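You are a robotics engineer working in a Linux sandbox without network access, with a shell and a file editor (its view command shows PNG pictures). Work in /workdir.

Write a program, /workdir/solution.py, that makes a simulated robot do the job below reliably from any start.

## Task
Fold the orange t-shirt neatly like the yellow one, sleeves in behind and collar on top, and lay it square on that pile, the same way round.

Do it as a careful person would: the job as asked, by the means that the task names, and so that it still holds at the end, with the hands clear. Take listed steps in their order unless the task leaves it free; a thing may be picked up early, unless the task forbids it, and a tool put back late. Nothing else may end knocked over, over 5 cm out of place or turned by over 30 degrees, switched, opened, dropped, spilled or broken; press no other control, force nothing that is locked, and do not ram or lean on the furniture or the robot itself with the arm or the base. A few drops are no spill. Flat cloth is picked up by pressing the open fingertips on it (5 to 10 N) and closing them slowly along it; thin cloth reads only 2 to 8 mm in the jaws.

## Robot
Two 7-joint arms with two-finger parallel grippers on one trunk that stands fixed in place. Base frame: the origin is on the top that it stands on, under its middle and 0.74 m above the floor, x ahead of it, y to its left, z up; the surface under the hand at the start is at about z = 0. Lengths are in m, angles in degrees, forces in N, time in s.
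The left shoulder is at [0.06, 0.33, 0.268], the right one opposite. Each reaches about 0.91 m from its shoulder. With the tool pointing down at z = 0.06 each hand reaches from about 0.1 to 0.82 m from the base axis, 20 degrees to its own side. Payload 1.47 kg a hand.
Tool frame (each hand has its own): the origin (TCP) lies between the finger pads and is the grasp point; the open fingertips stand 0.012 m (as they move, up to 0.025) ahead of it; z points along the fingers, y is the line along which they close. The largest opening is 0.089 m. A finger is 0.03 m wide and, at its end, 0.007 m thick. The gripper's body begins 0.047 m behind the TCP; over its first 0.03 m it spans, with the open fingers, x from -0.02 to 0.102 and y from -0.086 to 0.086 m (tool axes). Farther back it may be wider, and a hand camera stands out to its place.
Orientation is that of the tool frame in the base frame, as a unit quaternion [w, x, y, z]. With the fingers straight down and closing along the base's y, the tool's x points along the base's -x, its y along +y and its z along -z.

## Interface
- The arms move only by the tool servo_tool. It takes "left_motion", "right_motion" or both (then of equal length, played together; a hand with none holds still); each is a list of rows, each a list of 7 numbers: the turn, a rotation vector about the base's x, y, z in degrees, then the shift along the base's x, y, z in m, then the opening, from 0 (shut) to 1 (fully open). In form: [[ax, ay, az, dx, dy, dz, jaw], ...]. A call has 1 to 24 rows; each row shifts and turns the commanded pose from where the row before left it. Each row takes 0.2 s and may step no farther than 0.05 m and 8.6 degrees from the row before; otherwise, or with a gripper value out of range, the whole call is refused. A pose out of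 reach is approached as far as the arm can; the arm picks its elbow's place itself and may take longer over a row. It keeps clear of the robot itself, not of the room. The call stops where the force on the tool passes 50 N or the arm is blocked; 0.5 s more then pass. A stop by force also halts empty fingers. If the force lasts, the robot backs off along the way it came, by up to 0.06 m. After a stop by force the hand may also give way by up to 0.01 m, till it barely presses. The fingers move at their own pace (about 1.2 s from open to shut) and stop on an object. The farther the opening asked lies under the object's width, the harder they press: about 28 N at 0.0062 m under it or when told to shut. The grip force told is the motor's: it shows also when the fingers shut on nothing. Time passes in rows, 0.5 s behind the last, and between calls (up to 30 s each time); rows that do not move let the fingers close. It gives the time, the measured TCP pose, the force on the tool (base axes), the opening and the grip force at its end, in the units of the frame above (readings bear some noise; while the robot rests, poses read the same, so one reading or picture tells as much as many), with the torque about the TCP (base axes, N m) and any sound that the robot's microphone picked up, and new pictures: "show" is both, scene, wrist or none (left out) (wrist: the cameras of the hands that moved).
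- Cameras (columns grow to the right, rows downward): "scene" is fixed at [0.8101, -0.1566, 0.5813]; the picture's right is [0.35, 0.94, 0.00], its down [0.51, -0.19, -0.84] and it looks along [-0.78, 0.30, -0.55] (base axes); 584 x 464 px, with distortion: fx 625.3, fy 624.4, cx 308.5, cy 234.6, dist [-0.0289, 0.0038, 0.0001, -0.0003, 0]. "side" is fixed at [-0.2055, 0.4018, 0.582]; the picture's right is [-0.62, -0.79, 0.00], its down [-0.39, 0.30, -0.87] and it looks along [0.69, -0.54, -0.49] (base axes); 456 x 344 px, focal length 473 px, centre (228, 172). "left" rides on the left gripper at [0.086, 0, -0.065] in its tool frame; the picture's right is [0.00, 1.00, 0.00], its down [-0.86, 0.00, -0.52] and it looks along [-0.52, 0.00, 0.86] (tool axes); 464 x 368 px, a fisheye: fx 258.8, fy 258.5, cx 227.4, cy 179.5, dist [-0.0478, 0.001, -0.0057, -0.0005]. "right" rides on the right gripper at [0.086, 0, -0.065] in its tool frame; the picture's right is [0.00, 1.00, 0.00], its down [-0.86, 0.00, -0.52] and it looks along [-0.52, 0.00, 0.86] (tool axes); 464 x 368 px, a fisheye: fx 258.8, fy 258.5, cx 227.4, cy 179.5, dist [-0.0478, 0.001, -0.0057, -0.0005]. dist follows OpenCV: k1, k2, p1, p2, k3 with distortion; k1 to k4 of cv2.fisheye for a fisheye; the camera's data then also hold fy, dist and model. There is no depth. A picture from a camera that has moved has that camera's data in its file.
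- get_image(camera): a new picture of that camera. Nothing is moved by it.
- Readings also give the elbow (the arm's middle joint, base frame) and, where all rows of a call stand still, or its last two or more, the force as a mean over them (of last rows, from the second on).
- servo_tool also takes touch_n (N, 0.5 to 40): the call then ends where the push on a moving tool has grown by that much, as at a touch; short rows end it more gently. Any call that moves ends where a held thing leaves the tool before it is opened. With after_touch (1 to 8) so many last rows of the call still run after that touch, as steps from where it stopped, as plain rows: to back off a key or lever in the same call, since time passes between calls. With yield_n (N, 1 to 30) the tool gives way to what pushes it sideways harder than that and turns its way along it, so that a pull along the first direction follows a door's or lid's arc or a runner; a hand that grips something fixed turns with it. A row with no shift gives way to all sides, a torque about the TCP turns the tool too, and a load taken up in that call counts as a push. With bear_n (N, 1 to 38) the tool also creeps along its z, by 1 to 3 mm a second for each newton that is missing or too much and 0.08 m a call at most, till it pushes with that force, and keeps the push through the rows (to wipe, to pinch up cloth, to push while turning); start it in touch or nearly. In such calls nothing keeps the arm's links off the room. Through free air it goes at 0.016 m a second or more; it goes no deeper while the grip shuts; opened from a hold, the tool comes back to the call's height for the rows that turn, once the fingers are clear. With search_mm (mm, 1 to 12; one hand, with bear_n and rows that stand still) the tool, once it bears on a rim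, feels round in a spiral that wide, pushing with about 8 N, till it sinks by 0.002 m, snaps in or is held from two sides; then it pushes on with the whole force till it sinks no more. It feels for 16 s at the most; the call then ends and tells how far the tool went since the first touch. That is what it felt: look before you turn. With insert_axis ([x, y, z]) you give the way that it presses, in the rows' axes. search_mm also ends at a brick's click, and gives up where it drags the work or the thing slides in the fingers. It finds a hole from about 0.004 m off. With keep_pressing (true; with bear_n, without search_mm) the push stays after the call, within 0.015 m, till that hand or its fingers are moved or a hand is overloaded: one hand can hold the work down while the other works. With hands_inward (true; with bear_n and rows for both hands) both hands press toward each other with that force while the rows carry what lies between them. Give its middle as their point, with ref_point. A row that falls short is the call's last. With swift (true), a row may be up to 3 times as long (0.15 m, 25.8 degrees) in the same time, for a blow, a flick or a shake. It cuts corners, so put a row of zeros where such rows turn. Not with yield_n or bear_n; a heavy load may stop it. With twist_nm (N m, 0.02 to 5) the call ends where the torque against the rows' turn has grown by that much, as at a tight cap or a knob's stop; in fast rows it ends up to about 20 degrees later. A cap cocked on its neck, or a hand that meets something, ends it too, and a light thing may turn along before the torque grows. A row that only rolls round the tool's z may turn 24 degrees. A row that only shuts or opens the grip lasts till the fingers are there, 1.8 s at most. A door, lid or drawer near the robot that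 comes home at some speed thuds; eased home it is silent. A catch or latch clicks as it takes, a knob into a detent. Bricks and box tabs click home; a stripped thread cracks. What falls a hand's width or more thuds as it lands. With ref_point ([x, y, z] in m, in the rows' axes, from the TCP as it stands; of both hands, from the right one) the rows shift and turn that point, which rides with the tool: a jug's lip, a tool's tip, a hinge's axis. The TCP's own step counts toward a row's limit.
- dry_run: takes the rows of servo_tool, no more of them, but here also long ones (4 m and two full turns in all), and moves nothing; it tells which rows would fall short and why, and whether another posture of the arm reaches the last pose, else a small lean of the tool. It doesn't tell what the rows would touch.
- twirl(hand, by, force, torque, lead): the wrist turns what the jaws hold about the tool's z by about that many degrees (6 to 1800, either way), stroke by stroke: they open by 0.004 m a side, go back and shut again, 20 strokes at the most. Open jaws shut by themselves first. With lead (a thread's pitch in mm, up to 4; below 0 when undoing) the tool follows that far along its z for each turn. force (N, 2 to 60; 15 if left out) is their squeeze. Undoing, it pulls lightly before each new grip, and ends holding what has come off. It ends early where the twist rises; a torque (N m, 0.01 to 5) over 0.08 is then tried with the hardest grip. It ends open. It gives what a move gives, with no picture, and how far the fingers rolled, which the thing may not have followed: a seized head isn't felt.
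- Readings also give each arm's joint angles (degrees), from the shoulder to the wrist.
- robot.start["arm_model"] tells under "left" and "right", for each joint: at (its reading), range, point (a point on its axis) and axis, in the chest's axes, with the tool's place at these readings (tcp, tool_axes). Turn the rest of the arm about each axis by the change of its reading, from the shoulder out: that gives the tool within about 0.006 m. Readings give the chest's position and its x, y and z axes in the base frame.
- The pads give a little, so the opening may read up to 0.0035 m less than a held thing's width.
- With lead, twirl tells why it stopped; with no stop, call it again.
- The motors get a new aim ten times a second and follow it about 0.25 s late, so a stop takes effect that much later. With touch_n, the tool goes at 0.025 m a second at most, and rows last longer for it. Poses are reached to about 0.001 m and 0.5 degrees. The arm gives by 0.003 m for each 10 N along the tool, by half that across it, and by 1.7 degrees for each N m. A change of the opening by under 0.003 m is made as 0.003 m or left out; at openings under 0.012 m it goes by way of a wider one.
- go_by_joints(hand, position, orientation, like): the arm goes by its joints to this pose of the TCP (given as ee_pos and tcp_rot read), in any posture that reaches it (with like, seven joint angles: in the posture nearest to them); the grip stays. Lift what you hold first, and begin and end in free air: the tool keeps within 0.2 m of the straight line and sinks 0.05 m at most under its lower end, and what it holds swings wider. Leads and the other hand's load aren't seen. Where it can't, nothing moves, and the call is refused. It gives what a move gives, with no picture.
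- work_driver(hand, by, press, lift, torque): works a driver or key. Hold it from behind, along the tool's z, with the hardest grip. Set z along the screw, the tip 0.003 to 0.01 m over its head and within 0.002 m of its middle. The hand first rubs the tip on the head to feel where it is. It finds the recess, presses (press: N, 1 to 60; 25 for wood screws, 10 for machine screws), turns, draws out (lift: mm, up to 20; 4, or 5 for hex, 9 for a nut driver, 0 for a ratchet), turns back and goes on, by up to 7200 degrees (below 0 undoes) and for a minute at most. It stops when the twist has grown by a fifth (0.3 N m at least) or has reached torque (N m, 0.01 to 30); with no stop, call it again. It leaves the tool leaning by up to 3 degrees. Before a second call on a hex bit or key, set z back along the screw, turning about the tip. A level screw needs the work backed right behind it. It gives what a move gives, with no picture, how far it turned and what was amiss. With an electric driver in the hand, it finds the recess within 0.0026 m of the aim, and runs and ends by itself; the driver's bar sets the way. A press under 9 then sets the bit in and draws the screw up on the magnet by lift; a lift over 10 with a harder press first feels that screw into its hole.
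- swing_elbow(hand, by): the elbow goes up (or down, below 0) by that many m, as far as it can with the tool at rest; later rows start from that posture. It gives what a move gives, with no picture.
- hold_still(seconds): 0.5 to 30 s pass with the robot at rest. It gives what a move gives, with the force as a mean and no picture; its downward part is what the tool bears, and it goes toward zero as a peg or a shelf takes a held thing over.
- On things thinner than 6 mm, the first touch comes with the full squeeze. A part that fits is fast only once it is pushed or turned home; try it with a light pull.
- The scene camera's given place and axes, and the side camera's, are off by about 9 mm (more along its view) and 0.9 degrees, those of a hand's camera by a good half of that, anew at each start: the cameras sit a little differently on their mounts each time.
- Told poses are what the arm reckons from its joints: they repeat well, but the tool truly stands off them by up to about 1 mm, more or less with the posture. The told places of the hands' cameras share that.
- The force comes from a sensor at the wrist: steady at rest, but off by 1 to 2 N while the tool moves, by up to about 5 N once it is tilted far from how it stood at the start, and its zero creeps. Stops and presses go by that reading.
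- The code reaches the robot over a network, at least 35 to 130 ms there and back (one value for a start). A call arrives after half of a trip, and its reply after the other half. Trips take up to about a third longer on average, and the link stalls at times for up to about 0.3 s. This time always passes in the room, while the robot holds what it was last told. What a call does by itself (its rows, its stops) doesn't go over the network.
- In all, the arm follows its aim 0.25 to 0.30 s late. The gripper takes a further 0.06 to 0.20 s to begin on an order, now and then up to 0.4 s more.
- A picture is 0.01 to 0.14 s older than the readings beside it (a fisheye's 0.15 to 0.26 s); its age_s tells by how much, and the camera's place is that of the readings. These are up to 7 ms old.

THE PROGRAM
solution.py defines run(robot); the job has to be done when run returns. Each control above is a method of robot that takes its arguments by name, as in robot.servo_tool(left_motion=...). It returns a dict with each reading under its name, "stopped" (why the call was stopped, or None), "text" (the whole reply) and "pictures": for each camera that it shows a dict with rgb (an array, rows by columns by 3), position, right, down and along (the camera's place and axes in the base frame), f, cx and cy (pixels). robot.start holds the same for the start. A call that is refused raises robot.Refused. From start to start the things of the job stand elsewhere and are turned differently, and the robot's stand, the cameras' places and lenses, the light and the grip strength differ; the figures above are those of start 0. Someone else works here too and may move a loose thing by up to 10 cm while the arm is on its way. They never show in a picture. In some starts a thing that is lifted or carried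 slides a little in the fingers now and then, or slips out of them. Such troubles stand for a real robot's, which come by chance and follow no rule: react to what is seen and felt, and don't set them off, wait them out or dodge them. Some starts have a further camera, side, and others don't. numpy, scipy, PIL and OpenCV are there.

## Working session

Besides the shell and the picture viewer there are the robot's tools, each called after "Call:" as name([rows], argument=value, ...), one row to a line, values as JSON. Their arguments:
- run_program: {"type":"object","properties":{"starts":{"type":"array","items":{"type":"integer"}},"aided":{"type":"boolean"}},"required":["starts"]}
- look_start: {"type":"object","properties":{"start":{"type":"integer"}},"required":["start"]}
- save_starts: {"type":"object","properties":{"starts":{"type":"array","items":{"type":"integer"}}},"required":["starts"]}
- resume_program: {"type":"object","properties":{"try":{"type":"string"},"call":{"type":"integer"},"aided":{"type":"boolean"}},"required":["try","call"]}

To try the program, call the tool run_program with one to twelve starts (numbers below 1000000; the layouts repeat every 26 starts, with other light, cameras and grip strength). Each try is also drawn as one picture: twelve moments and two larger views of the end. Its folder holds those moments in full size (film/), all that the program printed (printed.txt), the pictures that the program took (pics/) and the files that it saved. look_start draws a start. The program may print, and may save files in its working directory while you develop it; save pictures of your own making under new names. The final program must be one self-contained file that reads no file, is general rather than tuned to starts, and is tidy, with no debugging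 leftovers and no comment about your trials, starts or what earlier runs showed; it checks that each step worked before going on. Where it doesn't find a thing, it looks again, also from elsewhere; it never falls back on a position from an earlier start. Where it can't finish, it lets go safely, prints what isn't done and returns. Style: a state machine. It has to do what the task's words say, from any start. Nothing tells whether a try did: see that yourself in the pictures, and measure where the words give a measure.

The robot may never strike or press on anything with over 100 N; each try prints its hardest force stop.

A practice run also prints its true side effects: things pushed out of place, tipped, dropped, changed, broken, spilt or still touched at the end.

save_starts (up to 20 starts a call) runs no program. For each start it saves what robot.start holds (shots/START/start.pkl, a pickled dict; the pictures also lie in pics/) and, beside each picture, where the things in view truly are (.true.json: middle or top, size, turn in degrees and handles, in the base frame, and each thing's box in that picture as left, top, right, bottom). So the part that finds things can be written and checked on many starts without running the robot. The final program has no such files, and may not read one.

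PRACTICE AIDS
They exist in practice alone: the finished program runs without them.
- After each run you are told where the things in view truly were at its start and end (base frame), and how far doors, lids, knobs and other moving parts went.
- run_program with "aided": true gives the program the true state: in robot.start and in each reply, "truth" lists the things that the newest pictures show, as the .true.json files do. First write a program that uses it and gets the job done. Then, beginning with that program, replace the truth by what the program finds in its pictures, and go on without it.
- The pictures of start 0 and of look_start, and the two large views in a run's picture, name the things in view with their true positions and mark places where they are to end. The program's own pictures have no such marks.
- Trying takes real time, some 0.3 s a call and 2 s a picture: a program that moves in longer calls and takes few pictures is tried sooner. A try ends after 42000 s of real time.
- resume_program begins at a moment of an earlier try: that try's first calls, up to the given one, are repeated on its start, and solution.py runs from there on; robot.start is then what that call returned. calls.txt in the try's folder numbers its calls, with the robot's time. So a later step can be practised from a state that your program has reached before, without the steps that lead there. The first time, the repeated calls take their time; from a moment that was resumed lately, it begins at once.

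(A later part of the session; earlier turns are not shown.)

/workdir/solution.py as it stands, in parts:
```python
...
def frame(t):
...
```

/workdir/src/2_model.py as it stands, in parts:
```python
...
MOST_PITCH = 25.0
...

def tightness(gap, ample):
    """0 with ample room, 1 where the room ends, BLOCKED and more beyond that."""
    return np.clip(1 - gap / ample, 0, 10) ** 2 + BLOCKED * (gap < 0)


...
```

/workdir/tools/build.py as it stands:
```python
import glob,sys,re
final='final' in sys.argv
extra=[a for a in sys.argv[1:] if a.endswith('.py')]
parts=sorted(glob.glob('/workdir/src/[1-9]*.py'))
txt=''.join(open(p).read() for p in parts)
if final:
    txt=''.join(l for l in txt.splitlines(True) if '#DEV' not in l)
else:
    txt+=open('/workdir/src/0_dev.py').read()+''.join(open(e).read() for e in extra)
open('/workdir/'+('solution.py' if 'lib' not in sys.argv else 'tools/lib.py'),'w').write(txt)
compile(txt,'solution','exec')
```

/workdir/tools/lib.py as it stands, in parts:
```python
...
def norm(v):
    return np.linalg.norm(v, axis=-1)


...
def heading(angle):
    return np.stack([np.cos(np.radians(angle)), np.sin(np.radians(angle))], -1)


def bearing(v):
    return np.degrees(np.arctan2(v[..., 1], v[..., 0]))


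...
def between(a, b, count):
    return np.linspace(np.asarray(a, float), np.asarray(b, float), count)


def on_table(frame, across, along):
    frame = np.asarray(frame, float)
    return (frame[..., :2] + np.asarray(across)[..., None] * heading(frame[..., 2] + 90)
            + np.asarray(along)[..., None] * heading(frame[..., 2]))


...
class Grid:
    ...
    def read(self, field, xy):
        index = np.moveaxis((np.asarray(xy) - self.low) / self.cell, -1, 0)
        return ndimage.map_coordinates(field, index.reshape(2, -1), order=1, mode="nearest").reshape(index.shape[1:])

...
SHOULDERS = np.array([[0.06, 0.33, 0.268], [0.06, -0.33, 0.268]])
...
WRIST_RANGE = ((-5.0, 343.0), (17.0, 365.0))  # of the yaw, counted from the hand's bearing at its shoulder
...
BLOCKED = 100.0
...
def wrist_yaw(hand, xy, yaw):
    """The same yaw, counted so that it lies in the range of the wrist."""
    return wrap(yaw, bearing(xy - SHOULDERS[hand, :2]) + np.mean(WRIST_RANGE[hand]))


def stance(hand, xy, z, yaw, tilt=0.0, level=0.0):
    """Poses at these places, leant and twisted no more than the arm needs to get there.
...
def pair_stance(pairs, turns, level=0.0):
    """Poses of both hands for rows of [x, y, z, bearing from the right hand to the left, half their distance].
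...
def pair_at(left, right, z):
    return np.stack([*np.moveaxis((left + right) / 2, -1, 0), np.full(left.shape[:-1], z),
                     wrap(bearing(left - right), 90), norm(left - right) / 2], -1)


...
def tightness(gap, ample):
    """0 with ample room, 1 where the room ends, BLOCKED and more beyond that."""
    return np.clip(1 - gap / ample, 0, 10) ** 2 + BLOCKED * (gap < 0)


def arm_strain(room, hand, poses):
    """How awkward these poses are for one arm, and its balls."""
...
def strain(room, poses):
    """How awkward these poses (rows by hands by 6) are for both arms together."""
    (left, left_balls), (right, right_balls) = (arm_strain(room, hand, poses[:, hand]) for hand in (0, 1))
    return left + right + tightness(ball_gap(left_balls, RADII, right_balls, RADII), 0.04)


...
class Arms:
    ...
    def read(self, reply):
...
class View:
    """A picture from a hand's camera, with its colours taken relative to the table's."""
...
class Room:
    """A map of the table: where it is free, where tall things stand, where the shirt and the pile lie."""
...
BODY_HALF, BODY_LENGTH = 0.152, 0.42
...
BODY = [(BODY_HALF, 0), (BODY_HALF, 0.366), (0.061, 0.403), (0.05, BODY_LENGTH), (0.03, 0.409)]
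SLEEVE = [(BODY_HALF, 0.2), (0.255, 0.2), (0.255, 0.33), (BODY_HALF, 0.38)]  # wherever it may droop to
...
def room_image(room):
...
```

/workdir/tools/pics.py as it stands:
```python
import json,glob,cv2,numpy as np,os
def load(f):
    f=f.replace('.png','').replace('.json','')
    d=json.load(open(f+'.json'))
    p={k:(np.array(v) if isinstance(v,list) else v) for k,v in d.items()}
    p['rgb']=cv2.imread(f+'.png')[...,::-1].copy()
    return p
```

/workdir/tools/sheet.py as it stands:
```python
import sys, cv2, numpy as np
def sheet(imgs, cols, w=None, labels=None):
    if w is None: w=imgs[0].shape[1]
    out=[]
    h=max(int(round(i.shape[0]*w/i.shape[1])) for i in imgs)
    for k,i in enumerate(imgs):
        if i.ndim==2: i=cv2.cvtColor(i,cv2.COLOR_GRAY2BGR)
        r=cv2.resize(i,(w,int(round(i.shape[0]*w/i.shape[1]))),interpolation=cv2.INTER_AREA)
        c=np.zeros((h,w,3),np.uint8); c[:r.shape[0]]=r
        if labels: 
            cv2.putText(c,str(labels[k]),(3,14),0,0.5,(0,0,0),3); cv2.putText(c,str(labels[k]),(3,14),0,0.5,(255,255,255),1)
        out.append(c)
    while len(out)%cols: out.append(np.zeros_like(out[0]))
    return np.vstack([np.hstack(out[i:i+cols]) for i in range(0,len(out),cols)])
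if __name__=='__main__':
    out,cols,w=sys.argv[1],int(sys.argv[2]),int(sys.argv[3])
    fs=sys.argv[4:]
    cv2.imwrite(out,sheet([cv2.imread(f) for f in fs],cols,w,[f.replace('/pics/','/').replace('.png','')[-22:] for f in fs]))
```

View /workdir/view/a.png

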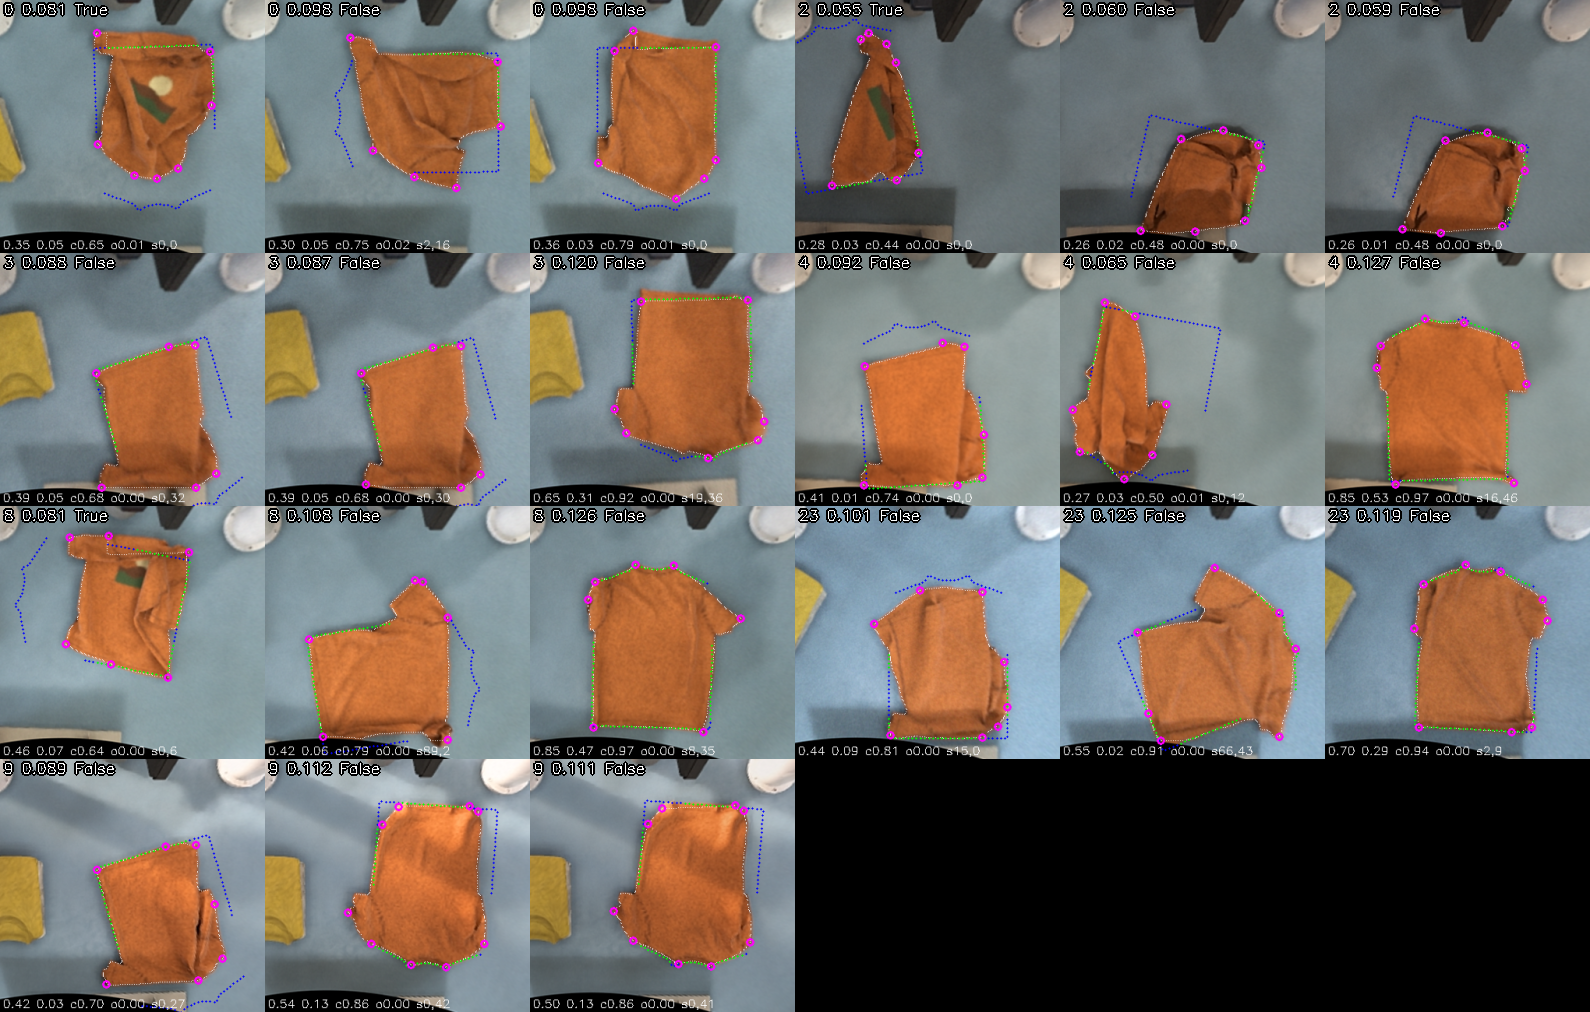

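```bash
cd /workdir && cat > src/6_plan.py <<'EOF'


# -------------------------------------------------------------------------------------- planning

PINCH_Z, LAY_Z = 0.03, 0.04
CORNER_HALF = 0.076  # half the distance of the hands on the corners of the folded shirt
TURNS = list(itertools.product((1, 0, -1), (0, 1, 2)))
# Ways to hang the shirt: two grips on the pattern, the way the hands go as they lay it, how far it
# hangs down, and the doubt that it will then lie flat enough to be folded.
HANGS = {"shoulders": (((0.125, 0.355), (-0.125, 0.355)), (0, 1), 0.36, 0.0),
         "hem": (((0.13, 0.016), (-0.13, 0.016)), (0, -1), 0.41, BLOCKED),
         "side+": (((0.135, 0.02), (0.135, 0.35)), (1, 0), 0.36, BLOCKED),
         "side-": (((-0.135, 0.02), (-0.135, 0.35)), (-1, 0), 0.36, BLOCKED)}
HANG_COST = {"shoulders": 3.0, "hem": 3.0, "side+": 6.0, "side-": 6.0}
BODY_RIM = np.array([(side * a, b) for side in (1, -1) for a, b in
                     [(0.03, 0), (0.09, 0), (0.06, 0.41), (0.13, 0.375), (0.05, 0.2)]
                     + [(BODY_HALF, b) for b in np.arange(0, 0.36, 0.06)]])
SLEEVE_RIM = np.array([(0.2, 0.24), (0.21, 0.29), (0.19, 0.35), (-0.2, 0.24), (-0.21, 0.29), (-0.19, 0.35)])


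def mirrored(points, face=-1):
    return tuple((face * across, along) for across, along in points)


def pair_cost(room, pairs, turns, level=0.0):
    """The strain of each pair pose; hopeless ones are not worked out."""
    poses = pair_stance(pairs, turns, level)
    hopeful = abs(np.atleast_2d(pairs)[:, 3] - 90) < 140
    for hand, (low, high) in enumerate(WRIST_RANGE):
        out = poses[:, hand, :2] - SHOULDERS[hand, :2]
        turn = poses[:, hand, 3] - bearing(out)
        hopeful &= (turn > low) & (turn < high) & (norm(out) < 0.9)
    cost = np.full(len(poses), 3 * BLOCKED)
    for rows in np.array_split(np.flatnonzero(hopeful), len(poses) // 2000 + 1):
        if len(rows):
            cost[rows] = strain(room, poses[rows])
    return cost


def pair_on(frames, grips, z):
    return pair_at(on_table(frames, *grips[0]), on_table(frames, *grips[1]), z)


def laying(end, way, drop):
    """The pair poses at which the hands begin to lay down what hangs from them."""
    return end + np.c_[-drop * np.atleast_2d(way), np.tile([drop, 0, 0], (len(np.atleast_2d(end)), 1))]


class Pile:
    """The pile of folded shirts. Its frame runs from the middle of the folded edge to the collar."""

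    def __init__(self, frame, width, length, top):
        self.frame, self.width, self.length, self.top = np.asarray(frame, float), width, length, top
        self.middle = on_table(self.frame, 0, length / 2)

    def landing(self, left_side, half=CORNER_HALF):
        """Pair poses at the beginning and the end of laying the folded shirt on the pile."""
        end = pair_on(self.frame, ((left_side * half, 0.016), (-left_side * half, 0.016)), self.top + 0.045)
        return laying(end, -heading(self.frame[2]), self.length - 0.015)[0], end


class Planner:
    """Where to lay the shirt so that it can be folded there, and by which grips to get it there."""

    def __init__(self, room, pile):
        self.room, self.pile = room, pile
        middles = np.mgrid[0.2:0.7:0.025, -0.45:0.46:0.025, 0:360:15].reshape(3, -1).T
        frames = np.c_[middles[:, :2] - 0.21 * heading(middles[:, 2]), middles[:, 2]]
        cramped = self.cramped(frames)
        keep = np.argsort(cramped + 8 * norm(middles[:, :2] - (0.35, 0)))[:2500]
        keep = keep[cramped[keep] < BLOCKED]
        self.frames, self.foot = frames[keep], cramped[keep]
        self.pick, self.lay = {}, {}
        for (name, (grips, way, drop, _)), order, turns in itertools.product(HANGS.items(), (1, -1), TURNS):
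            end = pair_on(self.frames, grips[::order], LAY_Z)
            start = laying(end, on_table(self.frames * [0, 0, 1], *way), drop)
            hold = (name, grips[::order], turns)
            self.pick[hold] = pair_cost(room, end, turns, 1.0)
            self.lay[hold] = self.foot + np.max([pair_cost(room, pairs, turns)
                                                 for pairs in (start, (start + 2 * end) / 3, end)], 0)
        self.fold = self.fold_cost(self.frames)

        # What remains to be done from each place, face down (1) or face up (-1), if it must be hung again
        self.again = {face: np.full(len(self.frames), 3 * BLOCKED) for face in (1, -1)}
        for _ in range(3):
            onward = {hold: self.choices(hold).min(initial=3 * BLOCKED) for hold in self.pick}
            self.again = {face: np.min([cost + onward[self.as_if_face_down(hold, face)]
                                        for hold, cost in self.pick.items()], 0) for face in (1, -1)}

    @staticmethod
    def as_if_face_down(hold, face):
        """The same hold on the other side of the pattern if the shirt lies face up; it is its own inverse."""
        name, grips, turns = hold
        if face > 0:
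            return hold
        return {"side+": "side-", "side-": "side+"}.get(name, name), mirrored(grips), turns

    def choices(self, hold):
        """The cost of all that follows for each place where a held shirt may be laid, face down and face up."""
        down = self.lay[hold] + np.minimum(self.fold + HANGS[hold[0]][3], self.again[1])
        up = self.lay[self.as_if_face_down(hold, -1)] + self.again[-1]
        return HANG_COST[hold[0]] + np.array([down, up])

    def cramped(self, frames):
        body, sleeves = (self.room.grid.read(self.room.floor, on_table(frames[:, None], *rim.T))
                         for rim in (BODY_RIM, SLEEVE_RIM))
        return tightness(body.min(1) + 0.012, 0.05) * 2 + tightness(sleeves.min(1) + 0.05, 0.075) * 2

    def fold_cost(self, frames):
        frames = np.atleast_2d(frames)
        half = self.pile.width / 2
        single = np.max([self.one_hand_cost(frames, side * across, side * (2 * half - across), along)
                         for side in (1, -1) for across, along in ((0.14, 0.02), (0.195, 0.29))], 0)
        halving, moving = [], []
        for side, turns in itertools.product((1, -1), TURNS):
            def cost(along, z, level):
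                grips = ((side * CORNER_HALF, along), (-side * CORNER_HALF, along))
                return pair_cost(self.room, pair_on(frames, grips, z), turns, level)
            if turns[0] % 2 and not turns[1] % 2:
                halving.append(np.maximum(cost(0.015, PINCH_Z, 1), cost(0.38, 0.05, 0)))
                moving.append(cost(0.2, PINCH_Z, 1) + self.landing_cost(-side, turns))
        return single + np.min(halving, 0) + np.min(moving, 0)

    def landing_cost(self, left_side, turns):
        return pair_cost(self.room, between(*self.pile.landing(left_side), 5), turns).max()

    def one_hand_cost(self, frames, pick, put, along):
        costs = []
        for hand, flip in itertools.product((0, 1), (0, 180)):
            start, end = on_table(frames, pick, along), on_table(frames, put, along)
            yaw = wrist_yaw(hand, (start + end) / 2, frames[:, 2] + flip)
            costs.append(np.maximum(arm_strain(self.room, hand, stance(hand, start, PINCH_Z, yaw, level=1))[0],
                                    arm_strain(self.room, hand, stance(hand, end, LAY_Z, yaw))[0]))
        return np.min(costs, 0)
EOF
python tools/build.py lib && cat > /tmp/t3.py <<'EOF'
import sys,glob,json; sys.path.insert(0,'/workdir/tools')
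from lib import *
from pics import load
from sheet import sheet
import pickle,time
def world(k):
    d=glob.glob(f'/workdir/runs/00[56]_start{k}')[0]
    vs=[View(load(f)) for f in sorted(glob.glob(d+'/pics/002_[lr]*.png'))+sorted(glob.glob(d+'/pics/003_[lr]*.png'))]
    r=Room(vs)
    T={}
    for f in glob.glob(f'/workdir/shots/{k}/pics/*.true.json'):
        for t in json.load(open(f))['things']: T[t['name']]=t
    y=T['folded yellow t-shirt']; a=y['yaw']+90
    return r,Pile([*(np.array(y['centre'][:2])-.1145*heading(a)),a],.189,.229,.042)
if __name__=='__main__':
  ims=[];L=[]
  for k in ([int(a) for a in sys.argv[1:]] or range(23)):
    r,pile=world(k); t=time.time(); p=Planner(r,pile)
    land=min(p.landing_cost(s,tu) for s in (1,-1) for tu in TURNS)
    lay=np.min([c for h,c in p.lay.items() if h[0]=='shoulders'],0)
    tot=p.fold+lay; i=np.argmin(tot)
    print(k,'n',len(p.frames),'land %.1f'%land,'best fold %.1f lay %.1f foot %.1f'%(p.fold[i]-land,lay[i],p.foot[i]),'dir',p.frames[i,2],'ok',(tot<tot[i]+2).sum(),
      'again by class',[round(min((p.again[f]+p.foot)[np.cos(np.radians(p.frames[:,2]-a))>.9].min(initial=999),999),1) for f,a in ((1,180),(1,0))],'t %.1f'%(time.time()-t))
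    im=cv2.resize(room_image(r),None,fx=1,fy=1)
    cv2.polylines(im,[((on_table(p.frames[i],*np.array(BODY[:1]+SLEEVE+BODY[2:]+[(-a,b) for a,b in (BODY[:1]+SLEEVE+BODY[2:])[::-1]]).T)-r.grid.low)/.005)[:,::-1].astype(np.int32)],1,(0,0,255),1)
    ims.append(im[:,40:320]);L.append(k)
  cv2.imwrite('/workdir/view/a.png',sheet(ims,6,260,L))
EOF
python /tmp/t3.py
```

```text
0 n 2500 land 0.6 best fold 0.7 lay 0.2 foot 0.1 dir 270.0 ok 140 again by class [np.float64(4.6), np.float64(5.1)] t 4.8
1 n 1084 land 101.5 best fold 206.6 lay 1.8 foot 1.1 dir 120.0 ok 3 again by class [np.float64(300.1), np.float64(300.0)] t 1.8
2 n 2500 land 103.8 best fold 1.3 lay 0.2 foot 0.0 dir 270.0 ok 71 again by class [np.float64(108.3), np.float64(109.4)] t 4.7
3 n 2500 land 0.7 best fold 1.6 lay 0.3 foot 0.0 dir 255.0 ok 30 again by class [np.float64(5.7), np.float64(8.5)] t 4.6
4 n 2500 land 209.9 best fold 1.2 lay 0.4 foot 0.0 dir 180.0 ok 63 again by class [np.float64(214.6), np.float64(217.7)] t 4.9
5 n 2465 land 102.6 best fold 199.7 lay 0.1 foot 0.0 dir 0.0 ok 25 again by class [np.float64(300.0), np.float64(300.0)] t 4.2
6 n 2500 land 1.3 best fold 1.5 lay 0.4 foot 0.0 dir 180.0 ok 60 again by class [np.float64(6.2), np.float64(9.6)] t 4.5
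7 n 2500 land 0.9 best fold 1.3 lay 0.0 foot 0.0 dir 345.0 ok 60 again by class [np.float64(8.3), np.float64(5.2)] t 4.6
8 n 2500 land 102.3 best fold 1.0 lay 0.1 foot 0.0 dir 270.0 ok 96 again by class [np.float64(106.4), np.float64(107.4)] t 4.9
9 n 2500 land 0.5 best fold 0.9 lay 0.1 foot 0.0 dir 195.0 ok 126 again by class [np.float64(4.5), np.float64(7.7)] t 4.7
10 n 2170 land 101.5 best fold 2.4 lay 2.3 foot 1.9 dir 255.0 ok 2 again by class [np.float64(109.3), np.float64(113.5)] t 3.6
11 n 2041 land 0.7 best fold 2.9 lay 0.4 foot 0.1 dir 180.0 ok 8 again by class [np.float64(7.0), np.float64(12.8)] t 3.5
12 n 2500 land 1.5 best fold 2.6 lay 1.1 foot 0.6 dir 255.0 ok 2 again by class [np.float64(8.3), np.float64(12.2)] t 4.3
13 n 1732 land 0.5 best fold 2.7 lay 0.3 foot 0.0 dir 0.0 ok 12 again by class [np.float64(10.6), np.float64(6.5)] t 3.0
14 n 197 land 0.4 best fold 103.2 lay 2.0 foot 1.5 dir 285.0 ok 2 again by class [np.float64(112.2), np.float64(110.0)] t 0.6
15 n 2276 land 0.5 best fold 2.1 lay 0.2 foot 0.0 dir 180.0 ok 29 again by class [np.float64(5.9), np.float64(10.3)] t 3.8
16 n 2500 land 102.1 best fold 1.0 lay 0.1 foot 0.0 dir 270.0 ok 84 again by class [np.float64(106.3), np.float64(107.0)] t 4.9
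17 n 2136 land 102.2 best fold 4.1 lay 1.7 foot 1.2 dir 255.0 ok 1 again by class [np.float64(111.2), np.float64(115.3)] t 3.7
18 n 1665 land 0.2 best fold 2.7 lay 0.3 foot 0.0 dir 0.0 ok 15 again by class [np.float64(10.6), np.float64(6.2)] t 2.9
19 n 325 land 0.5 best fold 102.9 lay 1.1 foot 0.2 dir 300.0 ok 5 again by class [np.float64(108.9), np.float64(114.8)] t 0.8
20 n 2421 land 0.5 best fold 2.1 lay 0.7 foot 0.2 dir 180.0 ok 12 again by class [np.float64(6.3), np.float64(10.0)] t 4.2
21 n 1870 land 210.3 best fold 107.4 lay 2.4 foot 1.9 dir 120.0 ok 2 again by class [np.float64(300.4), np.float64(300.0)] t 2.9
22 n 1409 land 104.0 best fold 317.1 lay 3.6 foot 2.9 dir 135.0 ok 2 again by class [np.float64(300.4), np.float64(300.1)] t 2.0
```

View /workdir/view/a.png

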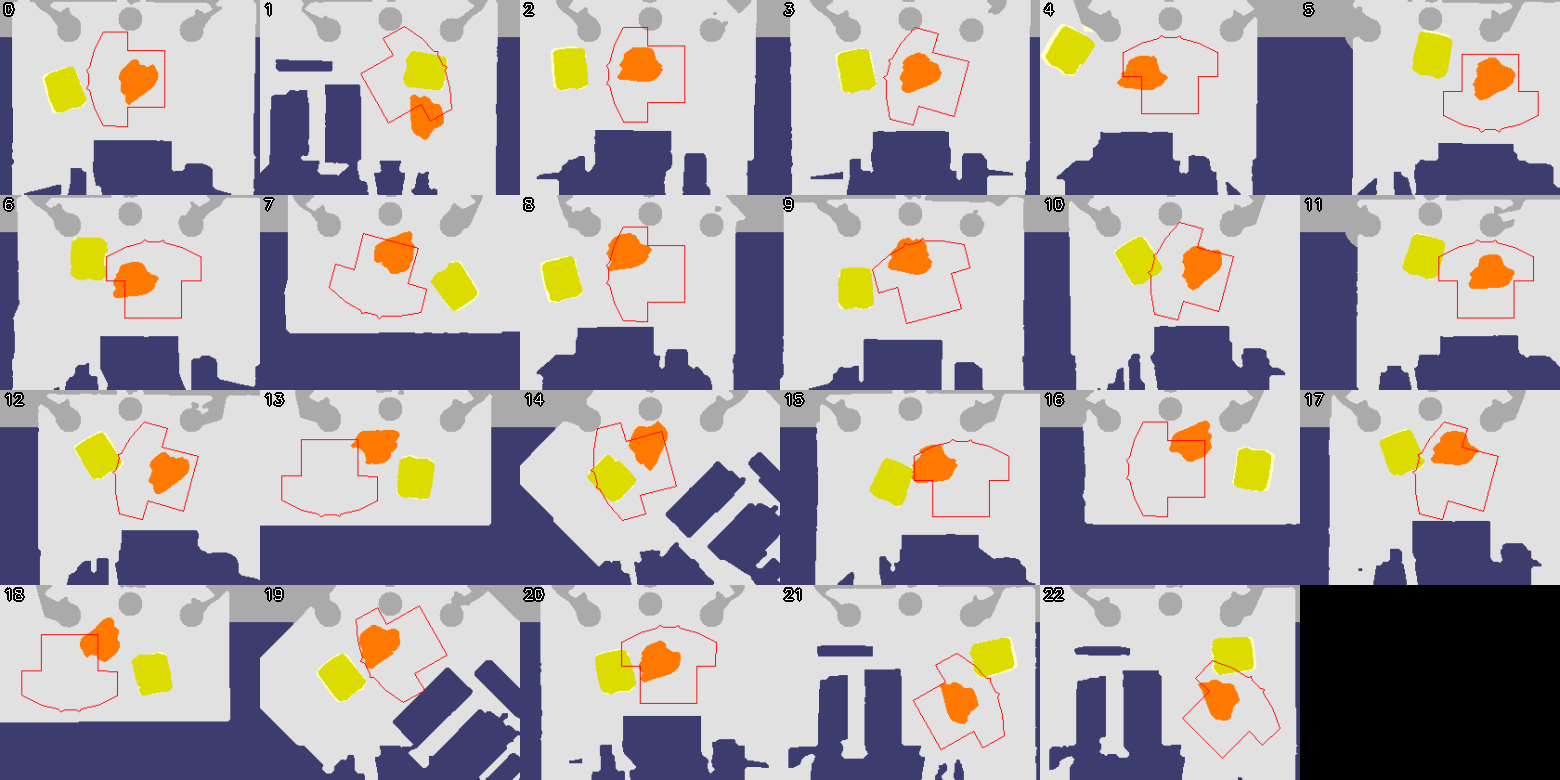

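```bash
cd /workdir
python - <<'EOF'
s=open('src/2_model.py').read()
s=s.replace('''def tightness(gap, ample):
    """0 with ample room, 1 where the room ends, BLOCKED and more beyond that."""
    return np.clip(1 - gap / ample, 0, 10) ** 2 + BLOCKED * (gap < 0)
''','''def tightness(gap, ample):
    """0 with ample room, 1 where the room ends, BLOCKED and more beyond that."""
    return np.clip(1 - gap / ample, 0, 10) ** 2 + BLOCKED * (gap < 0) * (1 - np.maximum(gap / ample, -2))
''')
s+='''

def eased(room, keys, count, hands=(0, 1), level=0.0, fixed=0):
    """Twist and lean the hands along a leg so that the arms have more room; give it and its worst strain.

    The leg passes through count evenly spaced knots, of which the first fixed ones stay as they are.
    """
    blend = np.maximum(1 - abs(np.linspace(0, count - 1, len(keys))[:, None] - np.arange(count)), 0)[:, fixed:]
    level = np.broadcast_to(level, len(keys))[:, None, None]
    free = np.isin((0, 1), hands)[:, None]

    def varied(changes):
        legs = np.repeat(keys[None], len(changes), 0)
        legs[..., 3:] += np.einsum("nk,skhc->snhc", blend, changes * free)
        ahead = heading(legs[..., 3])
        pitch = np.clip((legs[..., 4:] * ahead).sum(-1, keepdims=True), -MOST_PITCH, MOST_PITCH)
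        legs[..., 4:] += level * free * (pitch * ahead - legs[..., 4:])
        return legs

    def costs(changes):
        legs = varied(changes)[:, ::max(len(keys) // 12, 1)][:, ::-1]
        worst = strain(room, legs.reshape(-1, 2, 6)).reshape(len(legs), -1)
        return worst.max(1) + worst.mean(1) + ((changes * free / [30, 60, 60]) ** 2).sum((2, 3)).mean(1)

    random = np.random.default_rng(0)
    best = np.zeros((count - fixed, 2, 3))
    if costs(best[None])[0] > 2:
        middle, spread = best, np.full_like(best, 18.0)
        for _ in range(14):
            tries = np.r_[[best], np.clip(middle + spread * random.standard_normal((160, *best.shape)), -45, 45)]
            elite = tries[np.argsort(costs(tries))[:16]]
            best, middle, spread = elite[0], elite.mean(0), 0.6 * elite.std(0) + 0.4 * spread
    leg = varied(best[None])[0]
    return leg, strain(room, leg).max()
'''
s=s.replace('''legs = varied(changes)[:, ::max(len(keys) // 12, 1)][:, ::-1]''','''legs = varied(changes)[:, np.unique(np.linspace(0, len(keys) - 1, 3 * count - 2).round().astype(int))]''')
s=s.replace("def eased(room, keys, count","def eased(room, leg, count").replace("len(keys)","len(leg)").replace("keys[None]","leg[None]").replace('''    leg = varied(best[None])[0]
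    return leg, strain(room, leg).max()''','''    result = varied(best[None])[0]
    return result, strain(room, result).max()''')
open('src/2_model.py','w').write(s)
s=open('src/6_plan.py').read()
s=s.replace('''[(0.03, 0), (0.09, 0), (0.06, 0.41), (0.13, 0.375), (0.05, 0.2)]
                     + [(BODY_HALF, b) for b in np.arange(0, 0.36, 0.06)]])''','''[(0.05, 0.41), (0.13, 0.375), *itertools.product((0.05, BODY_HALF), np.arange(0, 0.36, 0.06))]])''')
s=s.replace('''        self.fold = self.fold_cost(self.frames)
''','''        self.landings = {(side, turns): eased(room, pair_stance(between(*pile.landing(side), 7), turns), 2)[1]
                         for side in (1, -1) for turns in CLOSE_TURNS
                         if abs(pile.landing(side)[1][3] - 90) < 140}
        self.fold = self.fold_cost(self.frames)
''')
s=s.replace('''        for side, turns in itertools.product((1, -1), TURNS):
''','''        for side, turns in itertools.product((1, -1), CLOSE_TURNS):
''')
s=s.replace('''            if turns[0] % 2 and not turns[1] % 2:
                halving.append(np.maximum(cost(0.015, PINCH_Z, 1), cost(0.38, 0.05, 0)))
                moving.append(cost(0.2, PINCH_Z, 1) + self.landing_cost(-side, turns))
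''','''            halving.append(np.maximum(cost(0.015, PINCH_Z, 1), cost(0.38, 0.05, 0)))
            moving.append(cost(0.2, PINCH_Z, 1) + self.landings.get((-side, turns), 5 * BLOCKED))
''')
s=s.replace('''    def landing_cost(self, left_side, turns):
        return pair_cost(self.room, between(*self.pile.landing(left_side), 5), turns).max()

''','')
s=s.replace('''TURNS = list(itertools.product((1, 0, -1), (0, 1, 2)))
''','''TURNS = list(itertools.product((1, 0, -1), (0, 1, 2)))
CLOSE_TURNS = list(itertools.product((1, -1), (0, 2)))  # hands side by side need their cameras outward
''')
s=s.replace("3 * BLOCKED","9 * BLOCKED")
open('src/6_plan.py','w').write(s)
s=open('/tmp/t3.py').read()
s=s.replace("land=min(p.landing_cost(s,tu) for s in (1,-1) for tu in TURNS)","land=min(p.landings.values())").replace("[round(min(","[float(round(min(").replace(",999),1) for",",999),1)) for")
open('/tmp/t3.py','w').write(s)
EOF
python tools/build.py lib && python /tmp/t3.py 1 2 4 5 8 10 14 16 17 19 21 22
```

```text
1 n 1086 land 0.2 best fold 104.0 lay 4.1 foot 3.7 dir 120.0 ok 1 again by class [111.4, 123.0] t 2.9
2 n 2500 land 0.4 best fold 0.9 lay 0.2 foot 0.0 dir 270.0 ok 72 again by class [4.6, 5.7] t 5.5
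4 n 2500 land 2.2 best fold 1.1 lay 0.1 foot 0.0 dir 270.0 ok 124 again by class [6.4, 7.4] t 5.4
5 n 2490 land 0.3 best fold 2.4 lay 0.4 foot 0.0 dir 180.0 ok 8 again by class [6.2, 11.5] t 4.9
8 n 2500 land 0.5 best fold 0.9 lay 0.1 foot 0.0 dir 270.0 ok 108 again by class [4.5, 5.5] t 5.4
10 n 2195 land 0.2 best fold 2.9 lay 0.9 foot 0.0 dir 180.0 ok 7 again by class [7.0, 10.9] t 4.2
14 n 112 land 0.3 best fold 105.2 lay 3.1 foot 1.8 dir 300.0 ok 1 again by class [999.0, 118.7] t 1.3
16 n 2500 land 0.5 best fold 0.7 lay 0.1 foot 0.0 dir 270.0 ok 94 again by class [4.3, 4.8] t 5.3
17 n 2145 land 0.3 best fold 2.9 lay 1.0 foot 0.1 dir 180.0 ok 7 again by class [7.2, 11.1] t 4.0
19 n 296 land 0.2 best fold 104.9 lay 2.2 foot 0.9 dir 300.0 ok 1 again by class [112.0, 116.3] t 1.2
21 n 1894 land 131.6 best fold 215.4 lay 2.3 foot 1.9 dir 120.0 ok 1 again by class [352.8, 362.8] t 3.9
22 n 1401 land 1.4 best fold 372.2 lay 3.6 foot 2.9 dir 135.0 ok 1 again by class [380.5, 391.5] t 3.0
```

```bash
cd /workdir; ls; wc -l src/*.py; cat tools/build.py
```

```text
old
pics
runs
shots
solution.py
src
start0
tools
view
   49 src/0_dev.py
   78 src/1_geometry.py
  164 src/2_model.py
  164 src/3_arms.py
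  135 src/4_sight.py
  131 src/5_shirt.py
  133 src/6_plan.py
  854 total
import glob,sys,re
final='final' in sys.argv
extra=[a for a in sys.argv[1:] if a.endswith('.py')]
parts=sorted(glob.glob('/workdir/src/[1-9]*.py'))
txt=''.join(open(p).read() for p in parts)
if final:
    txt=''.join(l for l in txt.splitlines(True) if '#DEV' not in l)
else:
    txt+=open('/workdir/src/0_dev.py').read()+''.join(open(e).read() for e in extra)
open('/workdir/'+('solution.py' if 'lib' not in sys.argv else 'tools/lib.py'),'w').write(txt)
compile(txt,'solution','exec')
```

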